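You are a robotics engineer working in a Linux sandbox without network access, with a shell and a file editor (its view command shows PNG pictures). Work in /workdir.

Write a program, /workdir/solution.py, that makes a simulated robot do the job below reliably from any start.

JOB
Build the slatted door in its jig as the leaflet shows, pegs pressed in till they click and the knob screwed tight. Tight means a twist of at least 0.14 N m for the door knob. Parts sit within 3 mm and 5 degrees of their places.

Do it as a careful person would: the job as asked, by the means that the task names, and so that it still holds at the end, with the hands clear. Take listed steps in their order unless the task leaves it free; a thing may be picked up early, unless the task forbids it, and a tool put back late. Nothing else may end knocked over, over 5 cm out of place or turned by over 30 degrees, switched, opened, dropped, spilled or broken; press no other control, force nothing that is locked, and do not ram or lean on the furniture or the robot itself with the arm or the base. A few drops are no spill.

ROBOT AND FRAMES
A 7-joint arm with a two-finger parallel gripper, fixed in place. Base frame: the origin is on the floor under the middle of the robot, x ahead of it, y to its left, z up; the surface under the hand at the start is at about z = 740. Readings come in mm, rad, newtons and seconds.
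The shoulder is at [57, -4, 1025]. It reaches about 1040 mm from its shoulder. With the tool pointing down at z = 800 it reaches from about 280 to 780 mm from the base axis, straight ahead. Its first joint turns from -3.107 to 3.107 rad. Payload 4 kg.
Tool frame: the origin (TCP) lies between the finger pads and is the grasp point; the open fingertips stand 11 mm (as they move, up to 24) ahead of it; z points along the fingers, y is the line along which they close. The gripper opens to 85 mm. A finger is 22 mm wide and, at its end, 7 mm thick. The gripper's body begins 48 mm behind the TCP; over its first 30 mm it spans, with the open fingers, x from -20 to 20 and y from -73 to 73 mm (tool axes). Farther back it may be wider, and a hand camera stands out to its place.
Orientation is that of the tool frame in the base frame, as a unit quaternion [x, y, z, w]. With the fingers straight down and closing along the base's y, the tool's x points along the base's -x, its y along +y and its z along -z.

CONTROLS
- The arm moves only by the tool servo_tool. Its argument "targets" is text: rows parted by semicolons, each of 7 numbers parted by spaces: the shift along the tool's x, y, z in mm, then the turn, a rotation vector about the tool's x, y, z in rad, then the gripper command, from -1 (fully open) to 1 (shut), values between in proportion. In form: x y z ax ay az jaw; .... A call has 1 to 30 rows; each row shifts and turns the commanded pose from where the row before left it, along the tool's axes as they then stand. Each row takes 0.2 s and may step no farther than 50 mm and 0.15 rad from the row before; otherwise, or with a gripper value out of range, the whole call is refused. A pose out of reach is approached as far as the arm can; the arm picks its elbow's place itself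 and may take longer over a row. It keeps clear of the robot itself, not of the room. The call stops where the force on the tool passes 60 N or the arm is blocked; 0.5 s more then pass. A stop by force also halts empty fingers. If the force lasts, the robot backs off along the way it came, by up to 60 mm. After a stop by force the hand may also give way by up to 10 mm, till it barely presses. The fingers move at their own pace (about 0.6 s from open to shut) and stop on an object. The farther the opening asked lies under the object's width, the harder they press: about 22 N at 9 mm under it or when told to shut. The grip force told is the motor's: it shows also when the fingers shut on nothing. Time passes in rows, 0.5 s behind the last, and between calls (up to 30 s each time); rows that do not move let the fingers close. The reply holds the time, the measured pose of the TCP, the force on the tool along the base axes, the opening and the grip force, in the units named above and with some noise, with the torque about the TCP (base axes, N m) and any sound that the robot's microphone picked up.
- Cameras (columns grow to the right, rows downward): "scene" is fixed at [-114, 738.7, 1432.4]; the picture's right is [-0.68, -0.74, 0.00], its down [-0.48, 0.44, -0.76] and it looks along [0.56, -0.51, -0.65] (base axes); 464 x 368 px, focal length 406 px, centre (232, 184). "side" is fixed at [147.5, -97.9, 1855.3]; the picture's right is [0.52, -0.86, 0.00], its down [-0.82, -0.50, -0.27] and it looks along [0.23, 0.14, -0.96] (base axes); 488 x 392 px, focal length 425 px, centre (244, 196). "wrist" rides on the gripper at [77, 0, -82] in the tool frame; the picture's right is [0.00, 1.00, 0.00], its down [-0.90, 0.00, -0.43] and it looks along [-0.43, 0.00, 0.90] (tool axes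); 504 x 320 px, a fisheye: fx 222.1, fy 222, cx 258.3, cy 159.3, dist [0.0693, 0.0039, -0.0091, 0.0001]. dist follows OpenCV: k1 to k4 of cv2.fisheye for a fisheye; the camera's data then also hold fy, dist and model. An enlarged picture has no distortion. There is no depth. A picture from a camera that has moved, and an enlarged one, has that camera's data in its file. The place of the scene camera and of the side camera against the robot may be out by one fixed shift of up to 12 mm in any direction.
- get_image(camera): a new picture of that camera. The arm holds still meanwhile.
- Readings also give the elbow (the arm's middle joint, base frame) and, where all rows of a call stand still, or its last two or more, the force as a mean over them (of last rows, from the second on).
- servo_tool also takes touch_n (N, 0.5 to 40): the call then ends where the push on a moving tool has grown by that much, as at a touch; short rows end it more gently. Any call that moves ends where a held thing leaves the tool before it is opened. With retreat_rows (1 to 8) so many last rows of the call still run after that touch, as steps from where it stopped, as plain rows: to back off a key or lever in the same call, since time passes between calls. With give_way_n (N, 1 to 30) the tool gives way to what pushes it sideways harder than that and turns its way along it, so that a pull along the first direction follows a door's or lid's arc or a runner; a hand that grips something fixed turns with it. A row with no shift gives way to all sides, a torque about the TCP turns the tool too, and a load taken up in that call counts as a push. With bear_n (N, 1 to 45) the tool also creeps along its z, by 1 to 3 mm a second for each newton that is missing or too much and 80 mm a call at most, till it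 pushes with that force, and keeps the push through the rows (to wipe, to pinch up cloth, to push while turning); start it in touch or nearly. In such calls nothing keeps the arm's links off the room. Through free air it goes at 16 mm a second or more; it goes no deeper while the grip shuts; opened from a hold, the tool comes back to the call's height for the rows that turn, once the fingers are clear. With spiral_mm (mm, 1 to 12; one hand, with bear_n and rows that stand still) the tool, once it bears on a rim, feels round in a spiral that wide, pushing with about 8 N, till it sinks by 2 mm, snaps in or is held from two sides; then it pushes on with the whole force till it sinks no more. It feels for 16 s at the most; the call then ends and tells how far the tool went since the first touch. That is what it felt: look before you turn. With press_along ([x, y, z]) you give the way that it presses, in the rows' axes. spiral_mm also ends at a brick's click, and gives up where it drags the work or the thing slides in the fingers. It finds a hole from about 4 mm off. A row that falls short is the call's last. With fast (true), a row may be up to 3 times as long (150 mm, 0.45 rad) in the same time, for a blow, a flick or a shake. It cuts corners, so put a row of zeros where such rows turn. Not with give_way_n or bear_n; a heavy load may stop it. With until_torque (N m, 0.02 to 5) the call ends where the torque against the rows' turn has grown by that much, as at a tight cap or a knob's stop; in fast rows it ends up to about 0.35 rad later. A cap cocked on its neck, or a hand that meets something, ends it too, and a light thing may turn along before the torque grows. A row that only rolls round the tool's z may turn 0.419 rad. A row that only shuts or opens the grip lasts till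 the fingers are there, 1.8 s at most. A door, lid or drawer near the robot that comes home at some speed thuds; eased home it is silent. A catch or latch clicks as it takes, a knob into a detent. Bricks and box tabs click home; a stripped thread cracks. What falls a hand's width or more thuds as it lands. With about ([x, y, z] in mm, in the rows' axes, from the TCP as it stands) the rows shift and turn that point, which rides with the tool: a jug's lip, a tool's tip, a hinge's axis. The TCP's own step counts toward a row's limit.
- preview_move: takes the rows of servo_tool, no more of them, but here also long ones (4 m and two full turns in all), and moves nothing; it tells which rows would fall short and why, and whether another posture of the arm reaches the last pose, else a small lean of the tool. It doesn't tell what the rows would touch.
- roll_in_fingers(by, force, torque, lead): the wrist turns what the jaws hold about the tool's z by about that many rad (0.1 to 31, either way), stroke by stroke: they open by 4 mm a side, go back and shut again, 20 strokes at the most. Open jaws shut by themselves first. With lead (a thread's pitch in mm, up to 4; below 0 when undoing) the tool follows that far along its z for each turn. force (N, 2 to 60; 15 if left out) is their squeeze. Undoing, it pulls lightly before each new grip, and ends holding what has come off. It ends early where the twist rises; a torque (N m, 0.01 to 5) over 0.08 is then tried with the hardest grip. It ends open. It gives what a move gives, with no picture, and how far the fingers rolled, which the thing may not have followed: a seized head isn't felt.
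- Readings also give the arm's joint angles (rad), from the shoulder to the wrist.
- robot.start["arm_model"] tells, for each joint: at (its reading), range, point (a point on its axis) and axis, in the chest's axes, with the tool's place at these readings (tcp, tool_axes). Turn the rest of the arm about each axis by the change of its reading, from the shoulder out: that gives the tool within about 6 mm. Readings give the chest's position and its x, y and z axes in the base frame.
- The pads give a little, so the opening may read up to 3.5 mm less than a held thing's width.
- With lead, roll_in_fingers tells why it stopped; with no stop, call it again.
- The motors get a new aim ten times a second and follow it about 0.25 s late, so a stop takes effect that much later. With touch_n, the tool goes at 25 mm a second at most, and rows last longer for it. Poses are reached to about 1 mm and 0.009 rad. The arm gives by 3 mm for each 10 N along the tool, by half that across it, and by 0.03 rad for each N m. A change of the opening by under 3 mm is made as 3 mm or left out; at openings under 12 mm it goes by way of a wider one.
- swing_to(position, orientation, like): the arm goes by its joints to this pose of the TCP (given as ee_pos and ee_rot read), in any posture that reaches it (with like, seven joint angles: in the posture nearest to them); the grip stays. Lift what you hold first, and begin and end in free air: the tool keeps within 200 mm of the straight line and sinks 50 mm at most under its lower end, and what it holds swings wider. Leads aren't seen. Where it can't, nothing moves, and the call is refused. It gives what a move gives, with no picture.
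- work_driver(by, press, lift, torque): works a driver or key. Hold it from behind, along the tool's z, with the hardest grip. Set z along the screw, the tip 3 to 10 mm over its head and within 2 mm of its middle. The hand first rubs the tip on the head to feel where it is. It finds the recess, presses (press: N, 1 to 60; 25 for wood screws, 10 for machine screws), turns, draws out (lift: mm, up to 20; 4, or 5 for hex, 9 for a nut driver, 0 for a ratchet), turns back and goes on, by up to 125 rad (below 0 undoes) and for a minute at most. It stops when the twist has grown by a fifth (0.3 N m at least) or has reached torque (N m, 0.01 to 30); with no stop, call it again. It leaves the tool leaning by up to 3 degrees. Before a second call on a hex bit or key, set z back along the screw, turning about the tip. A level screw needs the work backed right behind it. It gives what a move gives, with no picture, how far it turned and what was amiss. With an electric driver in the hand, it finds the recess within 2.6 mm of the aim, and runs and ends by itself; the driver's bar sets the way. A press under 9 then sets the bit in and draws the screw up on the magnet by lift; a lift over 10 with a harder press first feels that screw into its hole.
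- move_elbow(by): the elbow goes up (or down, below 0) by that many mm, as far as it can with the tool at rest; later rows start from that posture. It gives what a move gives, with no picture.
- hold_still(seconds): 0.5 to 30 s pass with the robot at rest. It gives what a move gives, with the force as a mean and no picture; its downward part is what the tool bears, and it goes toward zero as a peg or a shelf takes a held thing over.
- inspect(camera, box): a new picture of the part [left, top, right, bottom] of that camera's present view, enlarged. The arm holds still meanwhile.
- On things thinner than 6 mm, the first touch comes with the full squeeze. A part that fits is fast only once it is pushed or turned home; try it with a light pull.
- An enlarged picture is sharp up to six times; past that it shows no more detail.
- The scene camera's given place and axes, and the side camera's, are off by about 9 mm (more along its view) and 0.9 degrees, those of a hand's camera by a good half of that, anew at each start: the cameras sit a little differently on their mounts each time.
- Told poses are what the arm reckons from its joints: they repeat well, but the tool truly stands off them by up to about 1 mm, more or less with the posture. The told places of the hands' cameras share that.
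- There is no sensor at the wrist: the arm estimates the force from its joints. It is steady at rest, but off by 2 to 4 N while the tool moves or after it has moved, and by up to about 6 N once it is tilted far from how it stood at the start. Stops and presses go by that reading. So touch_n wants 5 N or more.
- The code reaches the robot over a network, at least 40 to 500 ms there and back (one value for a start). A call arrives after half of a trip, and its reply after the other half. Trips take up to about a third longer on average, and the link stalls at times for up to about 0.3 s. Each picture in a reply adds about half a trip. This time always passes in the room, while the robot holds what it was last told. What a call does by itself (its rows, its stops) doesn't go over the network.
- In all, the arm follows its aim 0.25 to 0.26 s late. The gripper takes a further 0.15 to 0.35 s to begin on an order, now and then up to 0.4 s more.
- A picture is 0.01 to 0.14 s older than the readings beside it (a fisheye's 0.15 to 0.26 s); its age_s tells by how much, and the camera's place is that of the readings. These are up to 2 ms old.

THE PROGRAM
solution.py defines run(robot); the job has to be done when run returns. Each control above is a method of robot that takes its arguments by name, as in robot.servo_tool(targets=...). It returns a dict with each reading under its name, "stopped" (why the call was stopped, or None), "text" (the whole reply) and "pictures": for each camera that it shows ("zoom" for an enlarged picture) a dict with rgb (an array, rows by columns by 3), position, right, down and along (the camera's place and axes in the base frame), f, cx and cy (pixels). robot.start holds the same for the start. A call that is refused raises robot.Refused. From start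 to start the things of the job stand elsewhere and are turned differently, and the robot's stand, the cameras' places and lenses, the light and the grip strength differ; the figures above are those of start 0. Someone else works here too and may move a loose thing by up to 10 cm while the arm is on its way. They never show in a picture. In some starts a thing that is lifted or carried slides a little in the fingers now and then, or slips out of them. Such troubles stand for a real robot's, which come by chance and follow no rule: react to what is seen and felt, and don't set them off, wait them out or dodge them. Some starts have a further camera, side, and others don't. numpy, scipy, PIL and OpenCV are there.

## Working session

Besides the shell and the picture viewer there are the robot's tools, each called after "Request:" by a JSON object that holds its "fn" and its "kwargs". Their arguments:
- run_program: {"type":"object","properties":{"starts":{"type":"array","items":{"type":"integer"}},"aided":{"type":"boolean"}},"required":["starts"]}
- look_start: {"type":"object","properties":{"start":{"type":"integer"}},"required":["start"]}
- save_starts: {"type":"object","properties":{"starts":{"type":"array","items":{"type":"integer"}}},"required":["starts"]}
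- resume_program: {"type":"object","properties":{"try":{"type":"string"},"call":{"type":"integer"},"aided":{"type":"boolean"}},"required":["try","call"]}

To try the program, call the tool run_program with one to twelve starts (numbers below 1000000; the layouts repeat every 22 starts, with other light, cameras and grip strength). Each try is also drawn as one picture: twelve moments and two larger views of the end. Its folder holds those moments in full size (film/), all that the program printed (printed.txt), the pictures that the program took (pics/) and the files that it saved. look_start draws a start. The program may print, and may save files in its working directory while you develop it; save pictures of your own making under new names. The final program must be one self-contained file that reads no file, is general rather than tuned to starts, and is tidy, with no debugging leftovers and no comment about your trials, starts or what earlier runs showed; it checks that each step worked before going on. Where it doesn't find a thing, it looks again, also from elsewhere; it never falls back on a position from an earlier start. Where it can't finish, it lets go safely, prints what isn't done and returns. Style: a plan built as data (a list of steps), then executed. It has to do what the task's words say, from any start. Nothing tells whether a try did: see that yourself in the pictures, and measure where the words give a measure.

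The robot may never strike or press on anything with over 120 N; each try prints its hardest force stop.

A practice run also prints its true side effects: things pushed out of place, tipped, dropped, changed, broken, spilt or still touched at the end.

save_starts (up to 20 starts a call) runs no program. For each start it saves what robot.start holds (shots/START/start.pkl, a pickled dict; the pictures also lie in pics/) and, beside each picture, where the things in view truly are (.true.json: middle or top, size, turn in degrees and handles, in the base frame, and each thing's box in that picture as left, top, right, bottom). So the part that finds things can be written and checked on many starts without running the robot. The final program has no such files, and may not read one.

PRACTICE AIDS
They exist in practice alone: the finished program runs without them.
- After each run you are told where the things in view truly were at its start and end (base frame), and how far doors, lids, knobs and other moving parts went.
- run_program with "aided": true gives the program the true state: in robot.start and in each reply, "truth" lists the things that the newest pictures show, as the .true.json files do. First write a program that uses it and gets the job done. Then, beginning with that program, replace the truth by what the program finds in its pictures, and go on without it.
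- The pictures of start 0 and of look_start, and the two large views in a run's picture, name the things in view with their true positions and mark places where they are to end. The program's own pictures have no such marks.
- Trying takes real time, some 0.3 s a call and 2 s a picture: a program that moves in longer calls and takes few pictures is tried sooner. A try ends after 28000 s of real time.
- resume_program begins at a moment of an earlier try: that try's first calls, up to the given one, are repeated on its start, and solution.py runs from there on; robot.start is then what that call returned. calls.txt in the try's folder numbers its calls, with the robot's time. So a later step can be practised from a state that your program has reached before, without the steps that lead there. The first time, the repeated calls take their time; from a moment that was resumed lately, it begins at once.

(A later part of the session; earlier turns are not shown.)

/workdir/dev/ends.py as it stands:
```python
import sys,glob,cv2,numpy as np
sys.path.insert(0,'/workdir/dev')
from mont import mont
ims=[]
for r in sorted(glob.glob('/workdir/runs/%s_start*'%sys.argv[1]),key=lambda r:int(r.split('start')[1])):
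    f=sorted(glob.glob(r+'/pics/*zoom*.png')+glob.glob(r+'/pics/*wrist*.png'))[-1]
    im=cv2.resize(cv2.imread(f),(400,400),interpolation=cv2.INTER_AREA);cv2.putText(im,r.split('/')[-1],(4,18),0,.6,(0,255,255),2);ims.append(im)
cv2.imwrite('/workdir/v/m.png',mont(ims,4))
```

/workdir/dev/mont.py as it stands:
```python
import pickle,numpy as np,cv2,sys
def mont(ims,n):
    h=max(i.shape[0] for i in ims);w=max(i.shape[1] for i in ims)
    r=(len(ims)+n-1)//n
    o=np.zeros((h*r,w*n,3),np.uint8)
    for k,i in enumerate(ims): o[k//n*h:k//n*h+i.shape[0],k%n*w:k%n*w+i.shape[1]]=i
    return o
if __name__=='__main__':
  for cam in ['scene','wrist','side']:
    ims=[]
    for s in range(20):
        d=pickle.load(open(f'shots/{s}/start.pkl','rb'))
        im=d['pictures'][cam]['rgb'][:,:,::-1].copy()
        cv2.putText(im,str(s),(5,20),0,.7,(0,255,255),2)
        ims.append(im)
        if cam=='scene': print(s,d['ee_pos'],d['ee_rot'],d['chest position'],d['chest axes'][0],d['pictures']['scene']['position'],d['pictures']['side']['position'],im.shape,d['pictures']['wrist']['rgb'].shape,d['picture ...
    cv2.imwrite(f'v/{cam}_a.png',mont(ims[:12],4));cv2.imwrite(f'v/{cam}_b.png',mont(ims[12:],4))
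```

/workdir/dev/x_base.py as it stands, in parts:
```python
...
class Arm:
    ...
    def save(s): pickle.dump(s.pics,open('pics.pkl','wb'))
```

View /workdir/v/m.png

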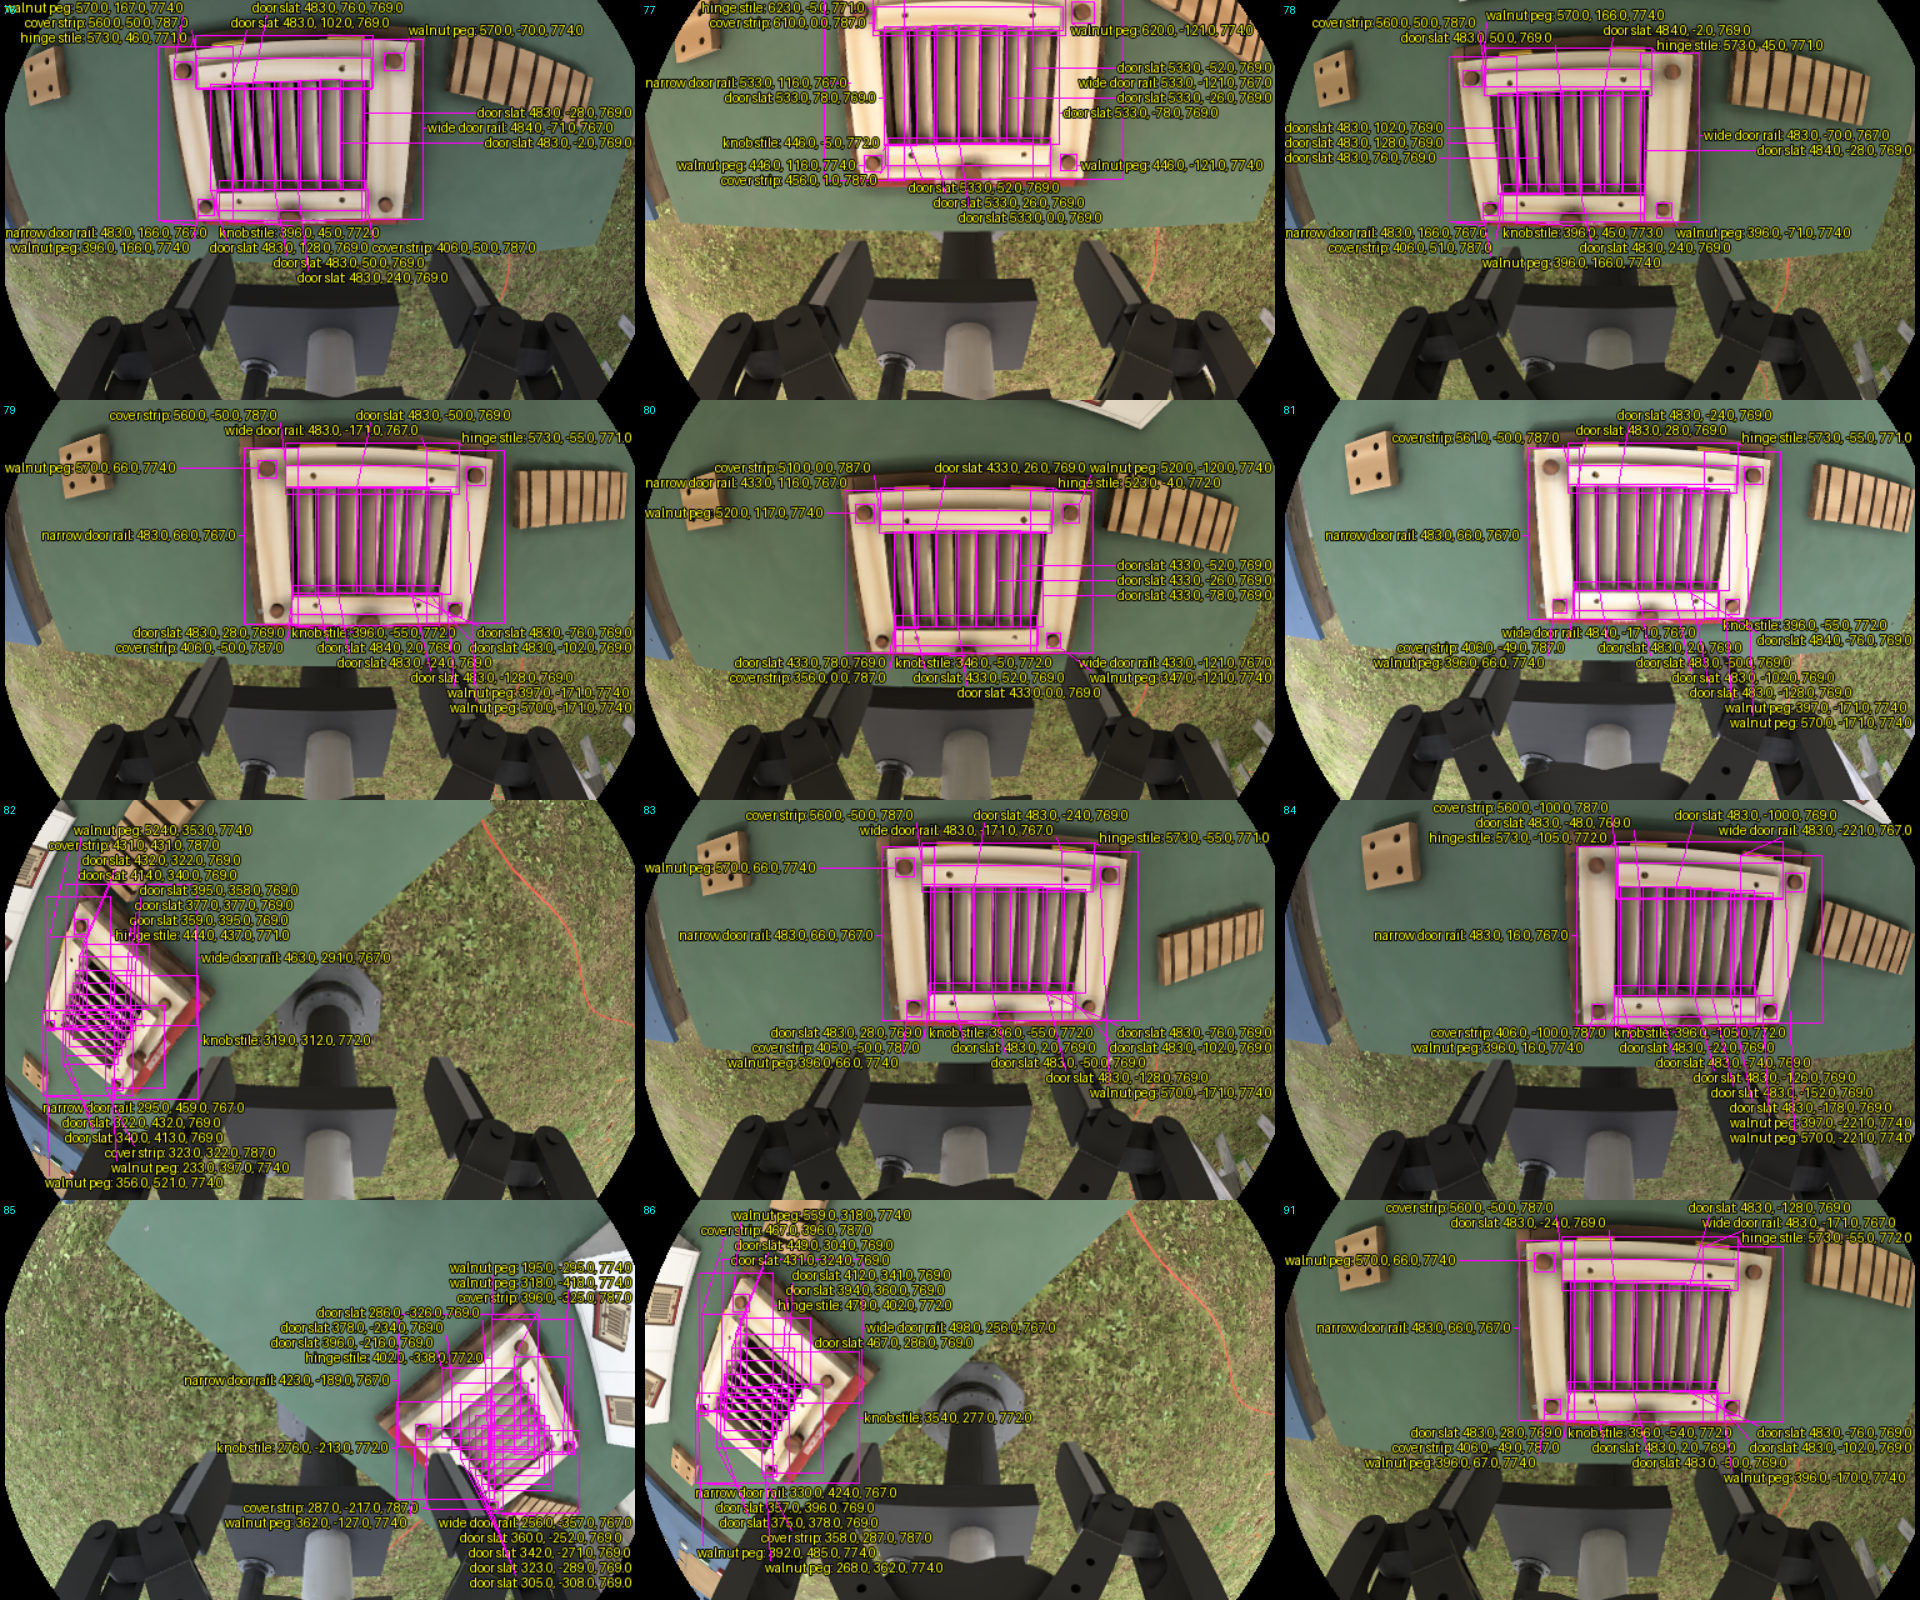

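View /workdir/v/m2.png

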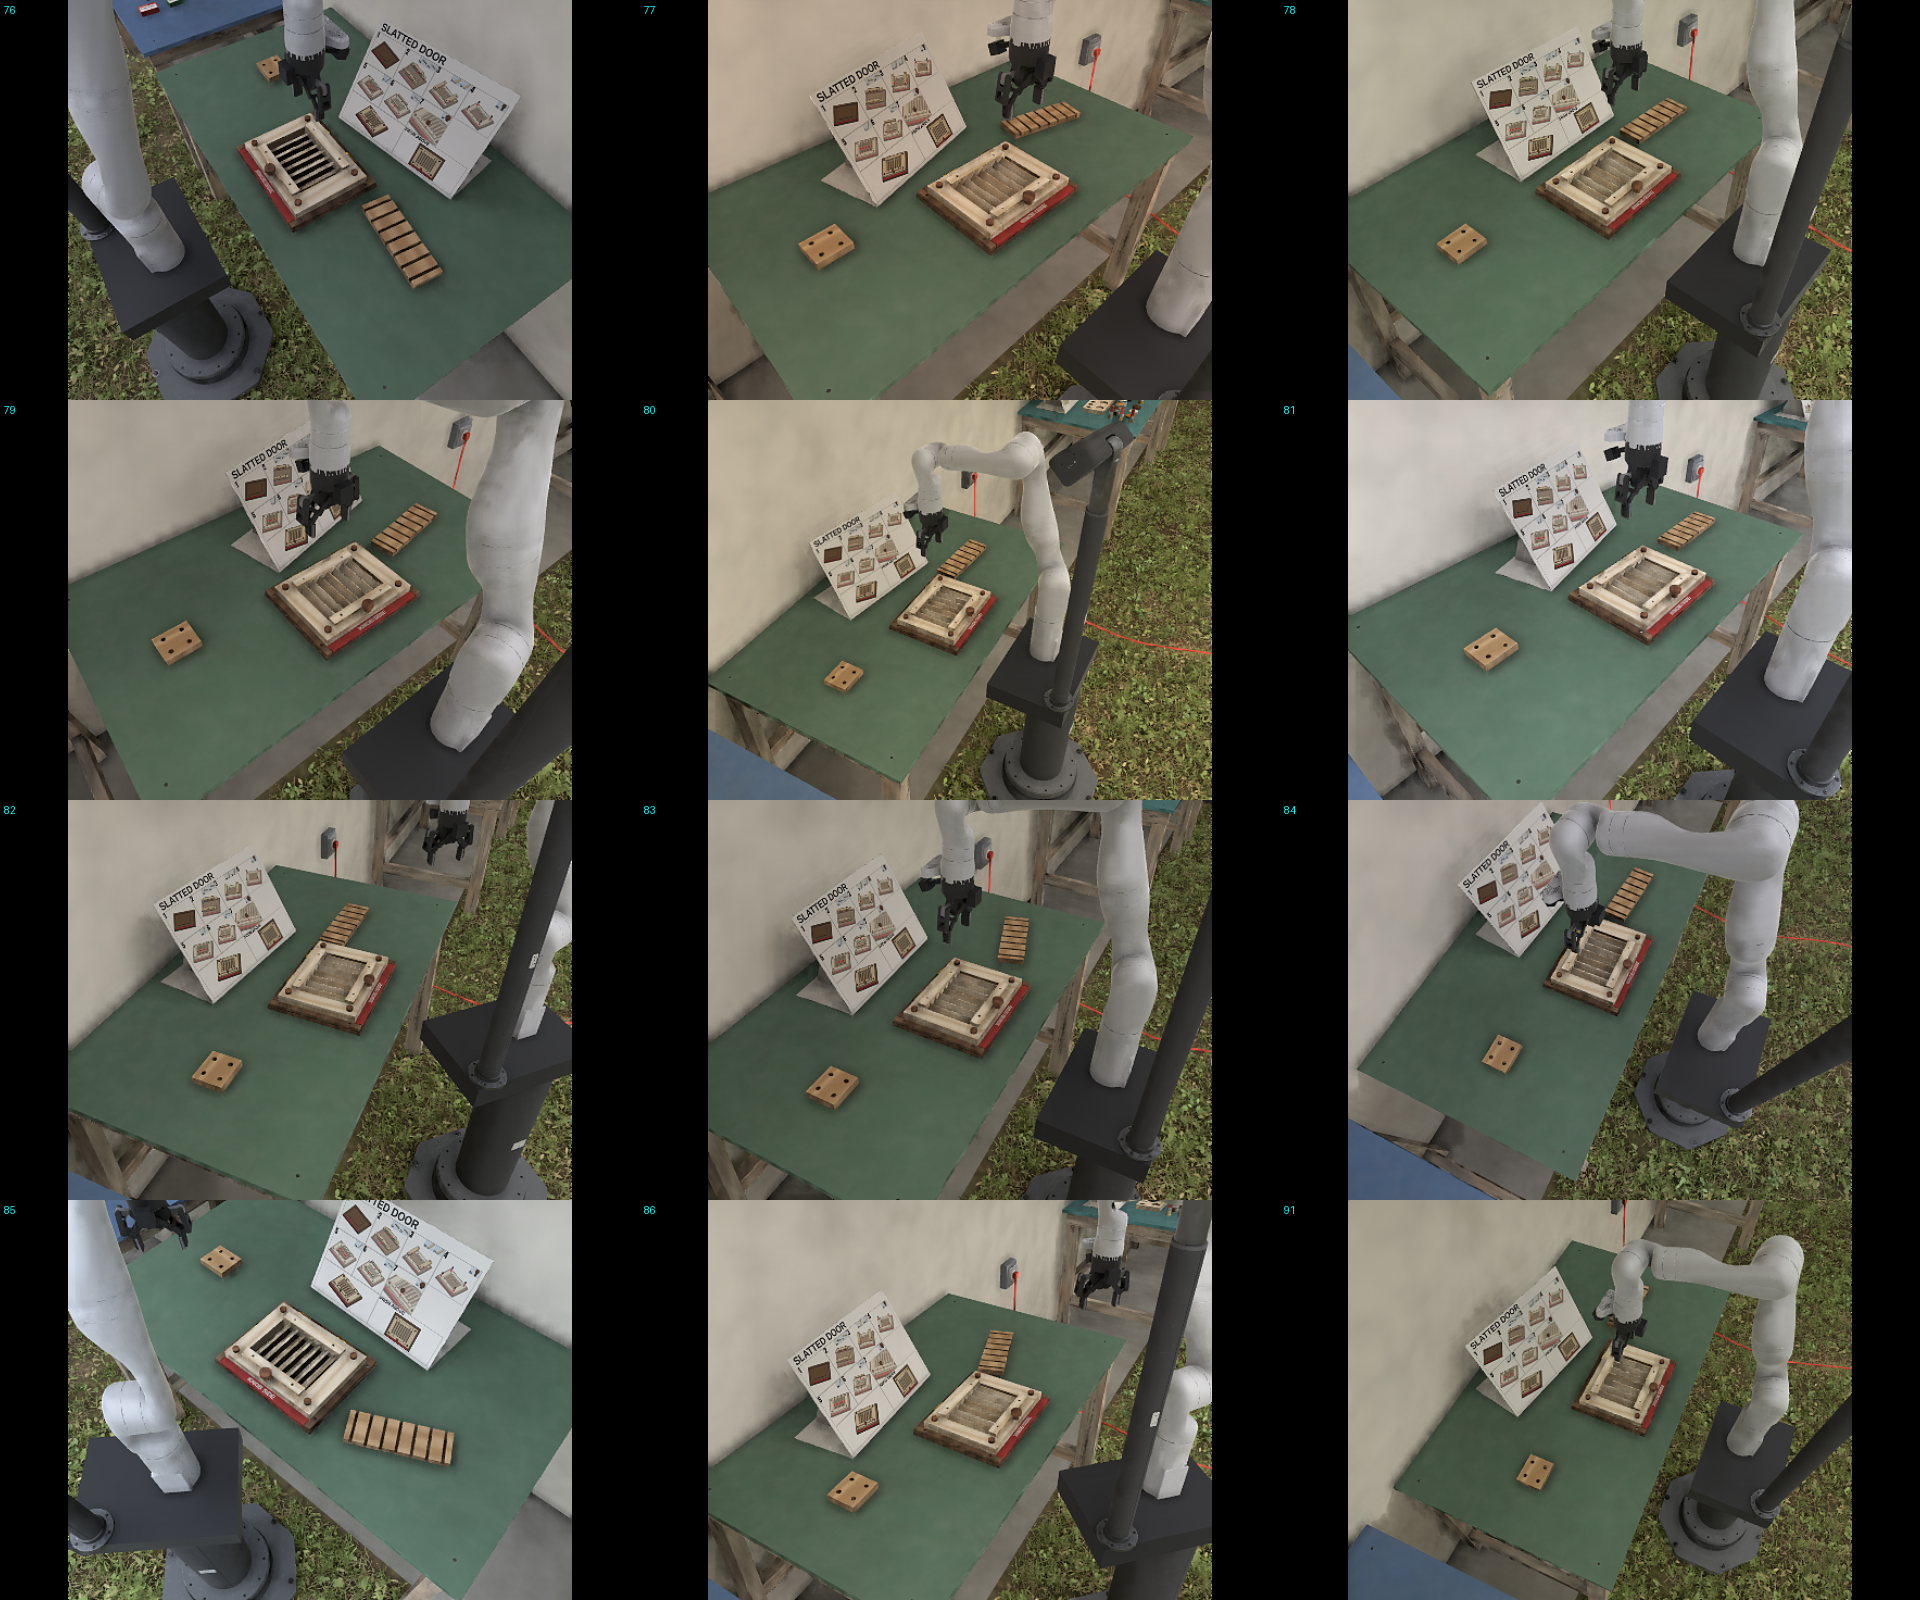

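Request:
{"fn": "run_program", "kwargs": {"starts": [87,88,89,90,92,93,94,95,96,97]}}

```text
start 87: the program ran to its end; ended at 1253 s after 442 calls; force stops 0; side effects: none; picture: runs/038_start87/film.png
truly, at the start (base frame, mm): knob stile middle [441.0, 72.0, 761.0], turned 5.0 degrees; hinge stile middle [460.0, 153.0, 760.0], turned -2.0 degrees; narrow door rail middle [433.0, 222.0, 755.0], turned -90.0 degrees; wide door rail middle [445.0, 294.0, 755.0], turned 92.0 degrees; door slat middle [505.0, -367.0, 762.0], turned -180.0 degrees; door slat middle [503.0, -402.0, 762.0], turned -180.0 degrees; door slat middle [502.0, -437.0, 762.0], turned -180.0 degrees; door slat middle [500.0, -472.0, 762.0], turned -180.0 degrees; door slat middle [499.0, -507.0, 762.0], turned -180.0 degrees; door slat middle [497.0, -542.0, 762.0], turned -180.0 degrees; door slat middle [495.0, -577.0, 762.0], turned -180.0 degrees; cover strip middle [380.0, -483.0, 745.0], turned -92.0 degrees; cover strip middle [312.0, -402.0, 745.0], turned 81.0 degrees; walnut peg middle [841.0, 273.0, 748.0], turned 13.0 degrees; walnut peg middle [761.0, 58.0, 747.0], turned 44.0 degrees; walnut peg middle [692.0, 65.0, 747.0], turned 47.0 degrees
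truly, at the end (base frame, mm): knob stile middle [396.0, -155.0, 772.0], turned -90.0 degrees; hinge stile middle [573.0, -154.0, 771.0], turned -90.0 degrees; narrow door rail middle [483.0, -34.0, 767.0], turned -90.0 degrees; wide door rail middle [483.0, -270.0, 767.0], turned 90.0 degrees; door slat middle [483.0, -72.0, 769.0], turned 90.0 degrees; door slat middle [483.0, -98.0, 769.0], turned 90.0 degrees; door slat middle [483.0, -124.0, 769.0], turned 90.0 degrees; door slat middle [483.0, -150.0, 769.0], turned 90.0 degrees; door slat middle [483.0, -176.0, 769.0], turned 90.0 degrees; door slat middle [483.0, -202.0, 769.0], turned 90.0 degrees; door slat middle [483.0, -228.0, 769.0], turned 90.0 degrees; cover strip middle [406.0, -149.0, 787.0], turned -90.0 degrees; cover strip middle [560.0, -150.0, 787.0], turned -90.0 degrees; walnut peg middle [397.0, -271.0, 774.0], turned -55.0 degrees; walnut peg middle [570.0, -33.0, 774.0], turned -108.0 degrees; walnut peg middle [570.0, -270.0, 774.0], turned -108.0 degrees
The door is built.

start 88: the program ran to its end; ended at 1202 s after 448 calls; force stops 0; side effects: none; picture: runs/038_start88/film.png
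truly, at the start (base frame, mm): knob stile middle [430.0, 265.0, 761.0], turned -3.0 degrees; hinge stile middle [410.0, 340.0, 760.0], turned -2.0 degrees; narrow door rail middle [359.0, 413.0, 755.0], turned -91.0 degrees; wide door rail middle [374.0, 535.0, 755.0], turned -118.0 degrees; door slat middle [630.0, -135.0, 762.0], turned -92.0 degrees; door slat middle [630.0, -170.0, 762.0], turned -92.0 degrees; door slat middle [631.0, -205.0, 762.0], turned -89.0 degrees; door slat middle [632.0, -240.0, 762.0], turned -89.0 degrees; door slat middle [632.0, -275.0, 762.0], turned -89.0 degrees; door slat middle [633.0, -310.0, 762.0], turned -89.0 degrees; door slat middle [633.0, -345.0, 762.0], turned -90.0 degrees; cover strip middle [335.0, -232.0, 745.0], turned -86.0 degrees; cover strip middle [407.0, -256.0, 745.0], turned -84.0 degrees; walnut peg middle [706.0, 504.0, 747.0], turned 60.0 degrees; walnut peg middle [683.0, 550.0, 747.0], turned -8.0 degrees; walnut peg middle [648.0, 373.0, 747.0], turned -135.0 degrees
truly, at the end (base frame, mm): knob stile middle [346.0, 45.0, 772.0], turned -90.0 degrees; hinge stile middle [523.0, 45.0, 772.0], turned -90.0 degrees; narrow door rail middle [433.0, 166.0, 767.0], turned -90.0 degrees; wide door rail middle [433.0, -71.0, 767.0], turned -90.0 degrees; door slat middle [433.0, 128.0, 769.0], turned 90.0 degrees; door slat middle [433.0, 102.0, 769.0], turned 90.0 degrees; door slat middle [433.0, 76.0, 769.0], turned 90.0 degrees; door slat middle [433.0, 50.0, 769.0], turned 90.0 degrees; door slat middle [433.0, 24.0, 769.0], turned 90.0 degrees; door slat middle [433.0, -2.0, 769.0], turned 90.0 degrees; door slat middle [433.0, -28.0, 769.0], turned 90.0 degrees; cover strip middle [510.0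, 50.0, 787.0], turned 90.0 degrees; cover strip middle [356.0, 51.0, 787.0], turned 90.0 degrees; walnut peg middle [346.0, 166.0, 774.0], turned 12.0 degrees; walnut peg middle [346.0, -71.0, 774.0], turned 18.0 degrees; walnut peg middle [520.0, -71.0, 774.0], turned -133.0 degrees
The door is built.

start 89: the program ran to its end; ended at 1049 s after 434 calls; force stops 0; side effects: none; picture: runs/038_start89/film.png
truly, at the start (base frame, mm): knob stile middle [437.0, 93.0, 760.0], turned 178.0 degrees; hinge stile middle [411.0, 203.0, 760.0], turned 0.0 degrees; narrow door rail middle [362.0, 292.0, 755.0], turned -102.0 degrees; wide door rail middle [381.0, 409.0, 755.0], turned -79.0 degrees; door slat middle [497.0, -341.0, 762.0], turned -141.0 degrees; door slat middle [505.0, -375.0, 762.0], turned -141.0 degrees; door slat middle [513.0, -409.0, 762.0], turned -138.0 degrees; door slat middle [520.0, -443.0, 762.0], turned -138.0 degrees; door slat middle [528.0, -477.0, 762.0], turned -138.0 degrees; door slat middle [536.0, -512.0, 762.0], turned -138.0 degrees; door slat middle [544.0, -546.0, 762.0], turned -140.0 degrees; cover strip middle [360.0, -400.0, 745.0], turned -110.0 degrees; cover strip middle [260.0, -349.0, 745.0], turned 73.0 degrees; walnut peg middle [594.0, 186.0, 747.0], turned 136.0 degrees; walnut peg middle [593.0, 221.0, 747.0], turned 135.0 degrees; walnut peg middle [652.0, 389.0, 747.0], turned 157.0 degrees
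truly, at the end (base frame, mm): knob stile middle [346.0, -105.0, 772.0], turned -90.0 degrees; hinge stile middle [523.0, -105.0, 772.0], turned -90.0 degrees; narrow door rail middle [433.0, 16.0, 767.0], turned -90.0 degrees; wide door rail middle [433.0, -221.0, 767.0], turned 90.0 degrees; door slat middle [433.0, -22.0, 769.0], turned 90.0 degrees; door slat middle [433.0, -48.0, 769.0], turned 90.0 degrees; door slat middle [433.0, -74.0, 769.0], turned 90.0 degrees; door slat middle [433.0, -100.0, 769.0], turned 90.0 degrees; door slat middle [433.0, -126.0, 769.0], turned 90.0 degrees; door slat middle [433.0, -152.0, 769.0], turned 90.0 degrees; door slat middle [433.0, -178.0, 769.0], turned 90.0 degrees; cover strip middle [356.0, -100.0, 787.0], turned -90.0 degrees; cover strip middle [510.0, -99.0, 787.0], turned -90.0 degrees; walnut peg middle [520.0, -221.0, 774.0], turned -137.0 degrees; walnut peg middle [346.0, -221.0, 774.0], turned 2.0 degrees; walnut peg middle [520.0, 16.0, 774.0], turned -49.0 degrees
press in peg 2: the part has shifted out of reach
The door is built.

start 90: the program ran to its end; ended at 1016 s after 423 calls; force stops 0; side effects: none; picture: runs/038_start90/film.png
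truly, at the start (base frame, mm): knob stile middle [461.0, 115.0, 761.0], turned -3.0 degrees; hinge stile middle [457.0, 206.0, 759.0], turned -179.0 degrees; narrow door rail middle [423.0, 279.0, 755.0], turned -91.0 degrees; wide door rail middle [432.0, 376.0, 755.0], turned 74.0 degrees; door slat middle [577.0, -346.0, 762.0], turned -140.0 degrees; door slat middle [588.0, -379.0, 762.0], turned -140.0 degrees; door slat middle [598.0, -413.0, 762.0], turned -140.0 degrees; door slat middle [608.0, -446.0, 762.0], turned -140.0 degrees; door slat middle [619.0, -479.0, 762.0], turned -140.0 degrees; door slat middle [629.0, -513.0, 762.0], turned -140.0 degrees; door slat middle [639.0, -546.0, 762.0], turned -140.0 degrees; cover strip middle [381.0, -440.0, 745.0], turned -83.0 degrees; cover strip middle [443.0, -430.0, 745.0], turned -83.0 degrees; walnut peg middle [796.0, 214.0, 747.0], turned 26.0 degrees; walnut peg middle [681.0, 3.0, 747.0], turned -112.0 degrees; walnut peg middle [724.0, 84.0, 747.0], turned 125.0 degrees
truly, at the end (base frame, mm): knob stile middle [396.0, -104.0, 772.0], turned -90.0 degrees; hinge stile middle [573.0, -104.0, 772.0], turned -90.0 degrees; narrow door rail middle [483.0, 16.0, 767.0], turned -90.0 degrees; wide door rail middle [483.0, -220.0, 767.0], turned 90.0 degrees; door slat middle [483.0, -22.0, 769.0], turned 90.0 degrees; door slat middle [483.0, -48.0, 769.0], turned 90.0 degrees; door slat middle [483.0, -74.0, 769.0], turned 90.0 degrees; door slat middle [483.0, -100.0, 769.0], turned 90.0 degrees; door slat middle [483.0, -126.0, 769.0], turned 90.0 degrees; door slat middle [483.0, -152.0, 769.0], turned 90.0 degrees; door slat middle [483.0, -178.0, 769.0], turned 90.0 degrees; cover strip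 middle [560.0, -100.0, 787.0], turned -90.0 degrees; cover strip middle [407.0, -99.0, 787.0], turned -90.0 degrees; walnut peg middle [570.0, -220.0, 774.0], turned 102.0 degrees; walnut peg middle [396.0, 17.0, 774.0], turned -11.0 degrees; walnut peg middle [397.0, -220.0, 774.0], turned -104.0 degrees
put in slat 1: the part did not go in as it was held
The door is built.

start 92: the program ran to its end; ended at 1168 s after 425 calls; force stops 0; side effects: none; picture: runs/038_start92/film.png
truly, at the start (base frame, mm): knob stile middle [548.0, 123.0, 761.0], turned -3.0 degrees; hinge stile middle [473.0, 201.0, 760.0], turned 0.0 degrees; narrow door rail middle [409.0, 298.0, 755.0], turned -88.0 degrees; wide door rail middle [438.0, 377.0, 755.0], turned -87.0 degrees; door slat middle [552.0, -315.0, 762.0], turned -158.0 degrees; door slat middle [555.0, -350.0, 762.0], turned -158.0 degrees; door slat middle [557.0, -385.0, 762.0], turned -157.0 degrees; door slat middle [560.0, -420.0, 762.0], turned -157.0 degrees; door slat middle [563.0, -455.0, 762.0], turned -157.0 degrees; door slat middle [565.0, -490.0, 762.0], turned -157.0 degrees; door slat middle [568.0, -525.0, 762.0], turned -157.0 degrees; cover strip middle [582.0, -614.0, 745.0], turned 5.0 degrees; cover strip middle [440.0, -449.0, 745.0], turned 93.0 degrees; walnut peg middle [586.0, 451.0, 747.0], turned 131.0 degrees; walnut peg middle [623.0, 421.0, 747.0], turned 147.0 degrees; walnut peg middle [786.0, 279.0, 747.0], turned -94.0 degrees
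truly, at the end (base frame, mm): knob stile middle [396.0, -104.0, 773.0], turned -90.0 degrees; hinge stile middle [573.0, -104.0, 772.0], turned -90.0 degrees; narrow door rail middle [483.0, 16.0, 767.0], turned -90.0 degrees; wide door rail middle [483.0, -220.0, 767.0], turned -90.0 degrees; door slat middle [483.0, -22.0, 769.0], turned 90.0 degrees; door slat middle [483.0, -48.0, 769.0], turned 90.0 degrees; door slat middle [483.0, -74.0, 769.0], turned 90.0 degrees; door slat middle [483.0, -100.0, 769.0], turned 90.0 degrees; door slat middle [483.0, -126.0, 769.0], turned 90.0 degrees; door slat middle [483.0, -152.0, 769.0], turned 90.0 degrees; door slat middle [483.0, -178.0, 769.0], turned 90.0 degrees; cover strip middle [406.0, -99.0, 787.0], turned 90.0 degrees; cover strip middle [560.0, -100.0, 787.0], turned 90.0 degrees; walnut peg middle [396.0, 17.0, 774.0], turned 6.0 degrees; walnut peg middle [570.0, 17.0, 774.0], turned -49.0 degrees; walnut peg middle [570.0, -220.0, 774.0], turned -107.0 degrees
The door is built.

start 93: the program ran to its end; ended at 1070 s after 451 calls; force stops 0; side effects: none; picture: runs/038_start93/film.png
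truly, at the start (base frame, mm): knob stile middle [473.0, 222.0, 761.0], turned 0.0 degrees; hinge stile middle [527.0, 291.0, 760.0], turned -2.0 degrees; narrow door rail middle [418.0, 372.0, 755.0], turned -86.0 degrees; wide door rail middle [401.0, 466.0, 755.0], turned 82.0 degrees; door slat middle [506.0, -260.0, 762.0], turned -180.0 degrees; door slat middle [514.0, -294.0, 762.0], turned -180.0 degrees; door slat middle [522.0, -328.0, 762.0], turned -180.0 degrees; door slat middle [530.0, -362.0, 762.0], turned -180.0 degrees; door slat middle [538.0, -396.0, 762.0], turned -180.0 degrees; door slat middle [546.0, -430.0, 762.0], turned -180.0 degrees; door slat middle [554.0, -464.0, 762.0], turned -180.0 degrees; cover strip middle [310.0, -70.0, 745.0], turned 75.0 degrees; cover strip middle [335.0, -350.0, 745.0], turned 100.0 degrees; walnut peg middle [488.0, 173.0, 747.0], turned 62.0 degrees; walnut peg middle [768.0, 337.0, 747.0], turned 26.0 degrees; walnut peg middle [713.0, 533.0, 747.0], turned 148.0 degrees
truly, at the end (base frame, mm): knob stile middle [396.0, -5.0, 772.0], turned -90.0 degrees; hinge stile middle [573.0, -5.0, 772.0], turned -90.0 degrees; narrow door rail middle [483.0, 116.0, 767.0], turned -90.0 degrees; wide door rail middle [483.0, -121.0, 767.0], turned -90.0 degrees; door slat middle [483.0, 78.0, 769.0], turned 90.0 degrees; door slat middle [483.0, 52.0, 769.0], turned 90.0 degrees; door slat middle [483.0, 26.0, 769.0], turned 90.0 degrees; door slat middle [483.0, 0.0, 769.0], turned 90.0 degrees; door slat middle [483.0, -26.0, 769.0], turned 90.0 degrees; door slat middle [483.0, -52.0, 769.0], turned 90.0 degrees; door slat middle [483.0, -78.0, 769.0], turned 90.0 degrees; cover strip middle [560.0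, 0.0, 787.0], turned 90.0 degrees; cover strip middle [406.0, 0.0, 787.0], turned -90.0 degrees; walnut peg middle [570.0, -121.0, 774.0], turned -94.0 degrees; walnut peg middle [396.0, 116.0, 774.0], turned 11.0 degrees; walnut peg middle [396.0, -121.0, 774.0], turned 21.0 degrees
The door is built.

start 94: the program ran to its end; ended at 1100 s after 457 calls; force stops 0; side effects: none; picture: runs/038_start94/film.png
truly, at the start (base frame, mm): knob stile middle [403.0, 231.0, 761.0], turned -2.0 degrees; hinge stile middle [423.0, 301.0, 760.0], turned 0.0 degrees; narrow door rail middle [376.0, 363.0, 755.0], turned -91.0 degrees; wide door rail middle [460.0, 555.0, 755.0], turned -89.0 degrees; door slat middle [529.0, -208.0, 762.0], turned -180.0 degrees; door slat middle [525.0, -243.0, 762.0], turned -180.0 degrees; door slat middle [521.0, -278.0, 762.0], turned -180.0 degrees; door slat middle [517.0, -313.0, 762.0], turned -180.0 degrees; door slat middle [513.0, -347.0, 762.0], turned -180.0 degrees; door slat middle [509.0, -382.0, 762.0], turned -180.0 degrees; door slat middle [505.0, -417.0, 762.0], turned -180.0 degrees; cover strip middle [331.0, -289.0, 745.0], turned -105.0 degrees; cover strip middle [532.0, -486.0, 745.0], turned 180.0 degrees; walnut peg middle [428.0, 463.0, 747.0], turned 149.0 degrees; walnut peg middle [662.0, 389.0, 747.0], turned -96.0 degrees; walnut peg middle [313.0, 512.0, 747.0], turned -105.0 degrees
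truly, at the end (base frame, mm): knob stile middle [346.0, -5.0, 772.0], turned -90.0 degrees; hinge stile middle [523.0, -4.0, 772.0], turned -90.0 degrees; narrow door rail middle [433.0, 116.0, 767.0], turned -90.0 degrees; wide door rail middle [433.0, -121.0, 767.0], turned 90.0 degrees; door slat middle [433.0, 78.0, 769.0], turned 90.0 degrees; door slat middle [433.0, 52.0, 769.0], turned 90.0 degrees; door slat middle [433.0, 26.0, 769.0], turned 90.0 degrees; door slat middle [433.0, 0.0, 769.0], turned 90.0 degrees; door slat middle [433.0, -26.0, 769.0], turned 90.0 degrees; door slat middle [433.0, -52.0, 769.0], turned 90.0 degrees; door slat middle [433.0, -78.0, 769.0], turned 90.0 degrees; cover strip middle [510.0, 1.0, 787.0], turned -90.0 degrees; cover strip middle [356.0, 1.0, 787.0], turned -90.0 degrees; walnut peg middle [520.0, 117.0, 774.0], turned 131.0 degrees; walnut peg middle [346.0, -121.0, 774.0], turned 28.0 degrees; walnut peg middle [346.0, 116.0, 774.0], turned -101.0 degrees
press in peg 1: the arm stopped short (stopped in row 6: the held thing left the tool; the commanded pose is now the measured one)
pin on the knob side's cover strip: the arm stopped short (stopped in row 6: the held thing left the tool; the commanded pose is now the measured one)
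The door is built.

start 95: the program ran to its end; ended at 1119 s after 449 calls; force stops 0; side effects: none; picture: runs/038_start95/film.png
truly, at the start (base frame, mm): knob stile middle [577.0, 259.0, 761.0], turned 0.0 degrees; hinge stile middle [526.0, 329.0, 760.0], turned -1.0 degrees; narrow door rail middle [527.0, 397.0, 755.0], turned -88.0 degrees; wide door rail middle [519.0, 496.0, 755.0], turned -84.0 degrees; door slat middle [722.0, -168.0, 762.0], turned -76.0 degrees; door slat middle [711.0, -201.0, 762.0], turned -76.0 degrees; door slat middle [701.0, -235.0, 762.0], turned -76.0 degrees; door slat middle [691.0, -268.0, 762.0], turned -76.0 degrees; door slat middle [680.0, -302.0, 762.0], turned -76.0 degrees; door slat middle [670.0, -335.0, 762.0], turned -76.0 degrees; door slat middle [660.0, -369.0, 762.0], turned -73.0 degrees; cover strip middle [634.0, -488.0, 745.0], turned 5.0 degrees; cover strip middle [502.0, -251.0, 745.0], turned -116.0 degrees; walnut peg middle [627.0, 612.0, 747.0], turned 76.0 degrees; walnut peg middle [743.0, 195.0, 748.0], turned 3.0 degrees; walnut peg middle [809.0, 425.0, 747.0], turned 36.0 degrees
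truly, at the end (base frame, mm): knob stile middle [496.0, 45.0, 772.0], turned -90.0 degrees; hinge stile middle [673.0, 45.0, 772.0], turned -90.0 degrees; narrow door rail middle [583.0, 166.0, 767.0], turned -90.0 degrees; wide door rail middle [583.0, -71.0, 767.0], turned -90.0 degrees; door slat middle [583.0, 50.0, 769.0], turned 90.0 degrees; door slat middle [583.0, 102.0, 769.0], turned 90.0 degrees; door slat middle [583.0, 128.0, 769.0], turned 90.0 degrees; door slat middle [583.0, 76.0, 769.0], turned 90.0 degrees; door slat middle [583.0, 24.0, 769.0], turned 90.0 degrees; door slat middle [583.0, -2.0, 769.0], turned 90.0 degrees; door slat middle [583.0, -28.0, 769.0], turned 90.0 degrees; cover strip middle [506.0, 50.0, 787.0], turned -90.0 degrees; cover strip middle [660.0, 50.0, 787.0], turned -90.0 degrees; walnut peg middle [496.0, 166.0, 774.0], turned -49.0 degrees; walnut peg middle [670.0, -71.0, 774.0], turned 102.0 degrees; walnut peg middle [670.0, 166.0, 774.0], turned -77.0 degrees
lay the narrow rail: the arm stopped short (stopped in row 7: the held thing left the tool; the commanded pose is now the measured one)
The door is built.

start 96: the program ran to its end; ended at 1141 s after 462 calls; force stops 0; side effects: none; picture: runs/038_start96/film.png
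truly, at the start (base frame, mm): knob stile middle [611.0, 215.0, 760.0], turned -1.0 degrees; hinge stile middle [470.0, 292.0, 760.0], turned 0.0 degrees; narrow door rail middle [446.0, 380.0, 755.0], turned -90.0 degrees; wide door rail middle [412.0, 526.0, 755.0], turned 63.0 degrees; door slat middle [544.0, -225.0, 762.0], turned -158.0 degrees; door slat middle [549.0, -259.0, 762.0], turned -158.0 degrees; door slat middle [554.0, -294.0, 762.0], turned -157.0 degrees; door slat middle [560.0, -328.0, 762.0], turned -157.0 degrees; door slat middle [565.0, -363.0, 762.0], turned -157.0 degrees; door slat middle [570.0, -398.0, 762.0], turned -157.0 degrees; door slat middle [576.0, -432.0, 762.0], turned -157.0 degrees; cover strip middle [320.0, -208.0, 745.0], turned -89.0 degrees; cover strip middle [398.0, -318.0, 745.0], turned -107.0 degrees; walnut peg middle [699.0, 301.0, 747.0], turned 142.0 degrees; walnut peg middle [640.0, 321.0, 747.0], turned 170.0 degrees; walnut peg middle [625.0, 560.0, 747.0], turned 113.0 degrees
truly, at the end (base frame, mm): knob stile middle [396.0, -4.0, 772.0], turned -90.0 degrees; hinge stile middle [573.0, -4.0, 772.0], turned -90.0 degrees; narrow door rail middle [483.0, 116.0, 767.0], turned -90.0 degrees; wide door rail middle [483.0, -120.0, 767.0], turned 90.0 degrees; door slat middle [483.0, 78.0, 769.0], turned 90.0 degrees; door slat middle [483.0, 52.0, 769.0], turned 90.0 degrees; door slat middle [483.0, 26.0, 769.0], turned 90.0 degrees; door slat middle [483.0, 0.0, 769.0], turned 90.0 degrees; door slat middle [483.0, -26.0, 769.0], turned 90.0 degrees; door slat middle [483.0, -52.0, 769.0], turned 90.0 degrees; door slat middle [483.0, -78.0, 769.0], turned 90.0 degrees; cover strip middle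 [560.0, 0.0, 787.0], turned -90.0 degrees; cover strip middle [406.0, 1.0, 787.0], turned 90.0 degrees; walnut peg middle [397.0, -120.0, 774.0], turned -80.0 degrees; walnut peg middle [396.0, 117.0, 774.0], turned -18.0 degrees; walnut peg middle [570.0, 117.0, 774.0], turned -109.0 degrees
press in peg 3: the arm stopped short (stopped in row 7: the held thing left the tool; the commanded pose is now the measured one)
put in slat 6: the arm stopped short (stopped in row 7: the held thing left the tool; the commanded pose is now the measured one)
The door is built.

start 97: the program ran to its end; ended at 1139 s after 470 calls; force stops 0; side effects: none; picture: runs/038_start97/film.png
truly, at the start (base frame, mm): knob stile middle [483.0, 282.0, 761.0], turned 0.0 degrees; hinge stile middle [462.0, 354.0, 760.0], turned 4.0 degrees; narrow door rail middle [413.0, 430.0, 755.0], turned -86.0 degrees; wide door rail middle [375.0, 573.0, 755.0], turned 139.0 degrees; door slat middle [555.0, -191.0, 762.0], turned -158.0 degrees; door slat middle [566.0, -225.0, 762.0], turned -158.0 degrees; door slat middle [576.0, -258.0, 762.0], turned -156.0 degrees; door slat middle [586.0, -291.0, 762.0], turned -156.0 degrees; door slat middle [597.0, -325.0, 762.0], turned -156.0 degrees; door slat middle [607.0, -358.0, 762.0], turned -156.0 degrees; door slat middle [617.0, -392.0, 762.0], turned -156.0 degrees; cover strip middle [297.0, 5.0, 745.0], turned -83.0 degrees; cover strip middle [394.0, -286.0, 745.0], turned -83.0 degrees; walnut peg middle [619.0, 598.0, 747.0], turned 174.0 degrees; walnut peg middle [684.0, 293.0, 747.0], turned 39.0 degrees; walnut peg middle [495.0, 226.0, 747.0], turned -155.0 degrees
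truly, at the end (base frame, mm): knob stile middle [396.0, 45.0, 772.0], turned -90.0 degrees; hinge stile middle [573.0, 46.0, 772.0], turned -90.0 degrees; narrow door rail middle [483.0, 166.0, 767.0], turned -90.0 degrees; wide door rail middle [483.0, -70.0, 767.0], turned 90.0 degrees; door slat middle [483.0, 128.0, 769.0], turned 90.0 degrees; door slat middle [483.0, 102.0, 769.0], turned 90.0 degrees; door slat middle [482.0, 76.0, 769.0], turned 90.0 degrees; door slat middle [483.0, 50.0, 769.0], turned 90.0 degrees; door slat middle [483.0, 24.0, 769.0], turned 90.0 degrees; door slat middle [483.0, -2.0, 769.0], turned 90.0 degrees; door slat middle [483.0, -28.0, 769.0], turned 90.0 degrees; cover strip middle [560.0, 50.0, 787.0], turned -90.0 degrees; cover strip middle [406.0, 51.0, 787.0], turned 90.0 degrees; walnut peg middle [396.0, -71.0, 774.0], turned -64.0 degrees; walnut peg middle [396.0, 166.0, 774.0], turned -12.0 degrees; walnut peg middle [570.0, 166.0, 774.0], turned 132.0 degrees
put in slat 1: the part did not go in as it was held
The door is built.
```

```bash
cd /workdir; python3 - <<'EOF'
from PIL import Image, ImageDraw
import glob
S=[87,88,89,90,92,93,94,95,96,97]
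im=Image.new('RGB',(4*504,3*400))
for k,s in enumerate(S):
    a=Image.open(sorted(glob.glob(f'runs/038_start{s}/film/*'))[-1]).convert('RGB').crop((68,0,572,400));ImageDraw.Draw(a).text((4,4),str(s),fill=(0,255,255))
    im.paste(a,(k%4*504,k//4*400))
im.save('v/m2.png')
EOF
python3 dev/ends.py 038; cmp solution.py runs/038_start97/solution.py && echo same; grep -n '#' solution.py | grep -v -- '-----' | cut -c1-170; grep -niE 'start [0-9]|trial[s ]|earlier|debug|todo' solution.py | grep -E '#|"""' ; cat runs/03[78]_start*/printed.txt | sed 's/^[^:]*: //' | cut -c1-40 | sort | uniq -c
```

```text
same
94:# Mixes of red, green and blue in which a thing is brighter than what lies around it.
174:# The door's frame has x along the stiles, y from the knob side to the hinge side and z up from the jig's floor.
250:# A peg's origin is the middle of its head's round wall, and its z runs from the tip to the head.
262:# How freely a fit may move a body: along three axes and about them.
915:FAR, NEAR = (500, 1100, -0.44), (420, 1020, 0.0)  # the reach, height and lean from which the table is looked over
959:        self.awaited = {}  # the seat that is being filled, under its part's shape
960:        self.phantoms = []  # poses in which a fallen part seemed to lie, but did not
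961:        self.lenience = 0.0  # grows with each fruitless look for a part
1219:# bites: how much of a part's height the pads may cover; offsets: of the grip along the part;
1220:# twins: turns that leave the part the same; way: its way in, as height over the seat, shift along x and y, pitch
1221:# and roll, so that it meets one edge after another; shorts: heights over the seat at which it may be let go;
1222:# caught: the height under which the seat has hold of it; guard: the force that ends the way;
1223:# play: how freely it can lie in the seat; release: how far each finger opens to let it go;
1224:# overrun: how far past its short it is led, if it touches nothing.
1255:# A slat that lay flat is held by its edges.  It goes in until the lower finger touches, and slides on by its weight.
1258:HEADS = {PEG: (0.0, 17.6, 7.55), KNOB: (20.5, 30.0, 6.5)}  # height, width and how far the pads reach under the middle
1261:ROLLS = (0.0, 0.07)  # how far a grip on a part at the end of the arm's reach may lean across it
1262:# give: how the part turns in its own frame as the pads close on it.
1322:        floor = corners[:, 2].min() + 1.8 - 2 * min(abs(lean), 0.7)  # the pads' corners are rounded off
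1446:        self.choice = self.origin = None  # how the load was taken, and where it lay
1451:    # -- taking a part
1580:    # -- putting it in
1712:    # -- the kinds of step
1780:    # -- carrying on after trouble
1836:# Each part goes to a place in the frame of its base; the place's z is the way by which it comes in.
     22 The door is built.
      1 the arm stopped short (stopped in row 10
      1 the arm stopped short (stopped in row 5:
      2 the arm stopped short (stopped in row 6:
      3 the arm stopped short (stopped in row 7:
      1 the fingers met something
      6 the part did not go in as it was held
      1 the part has shifted out of reach
```

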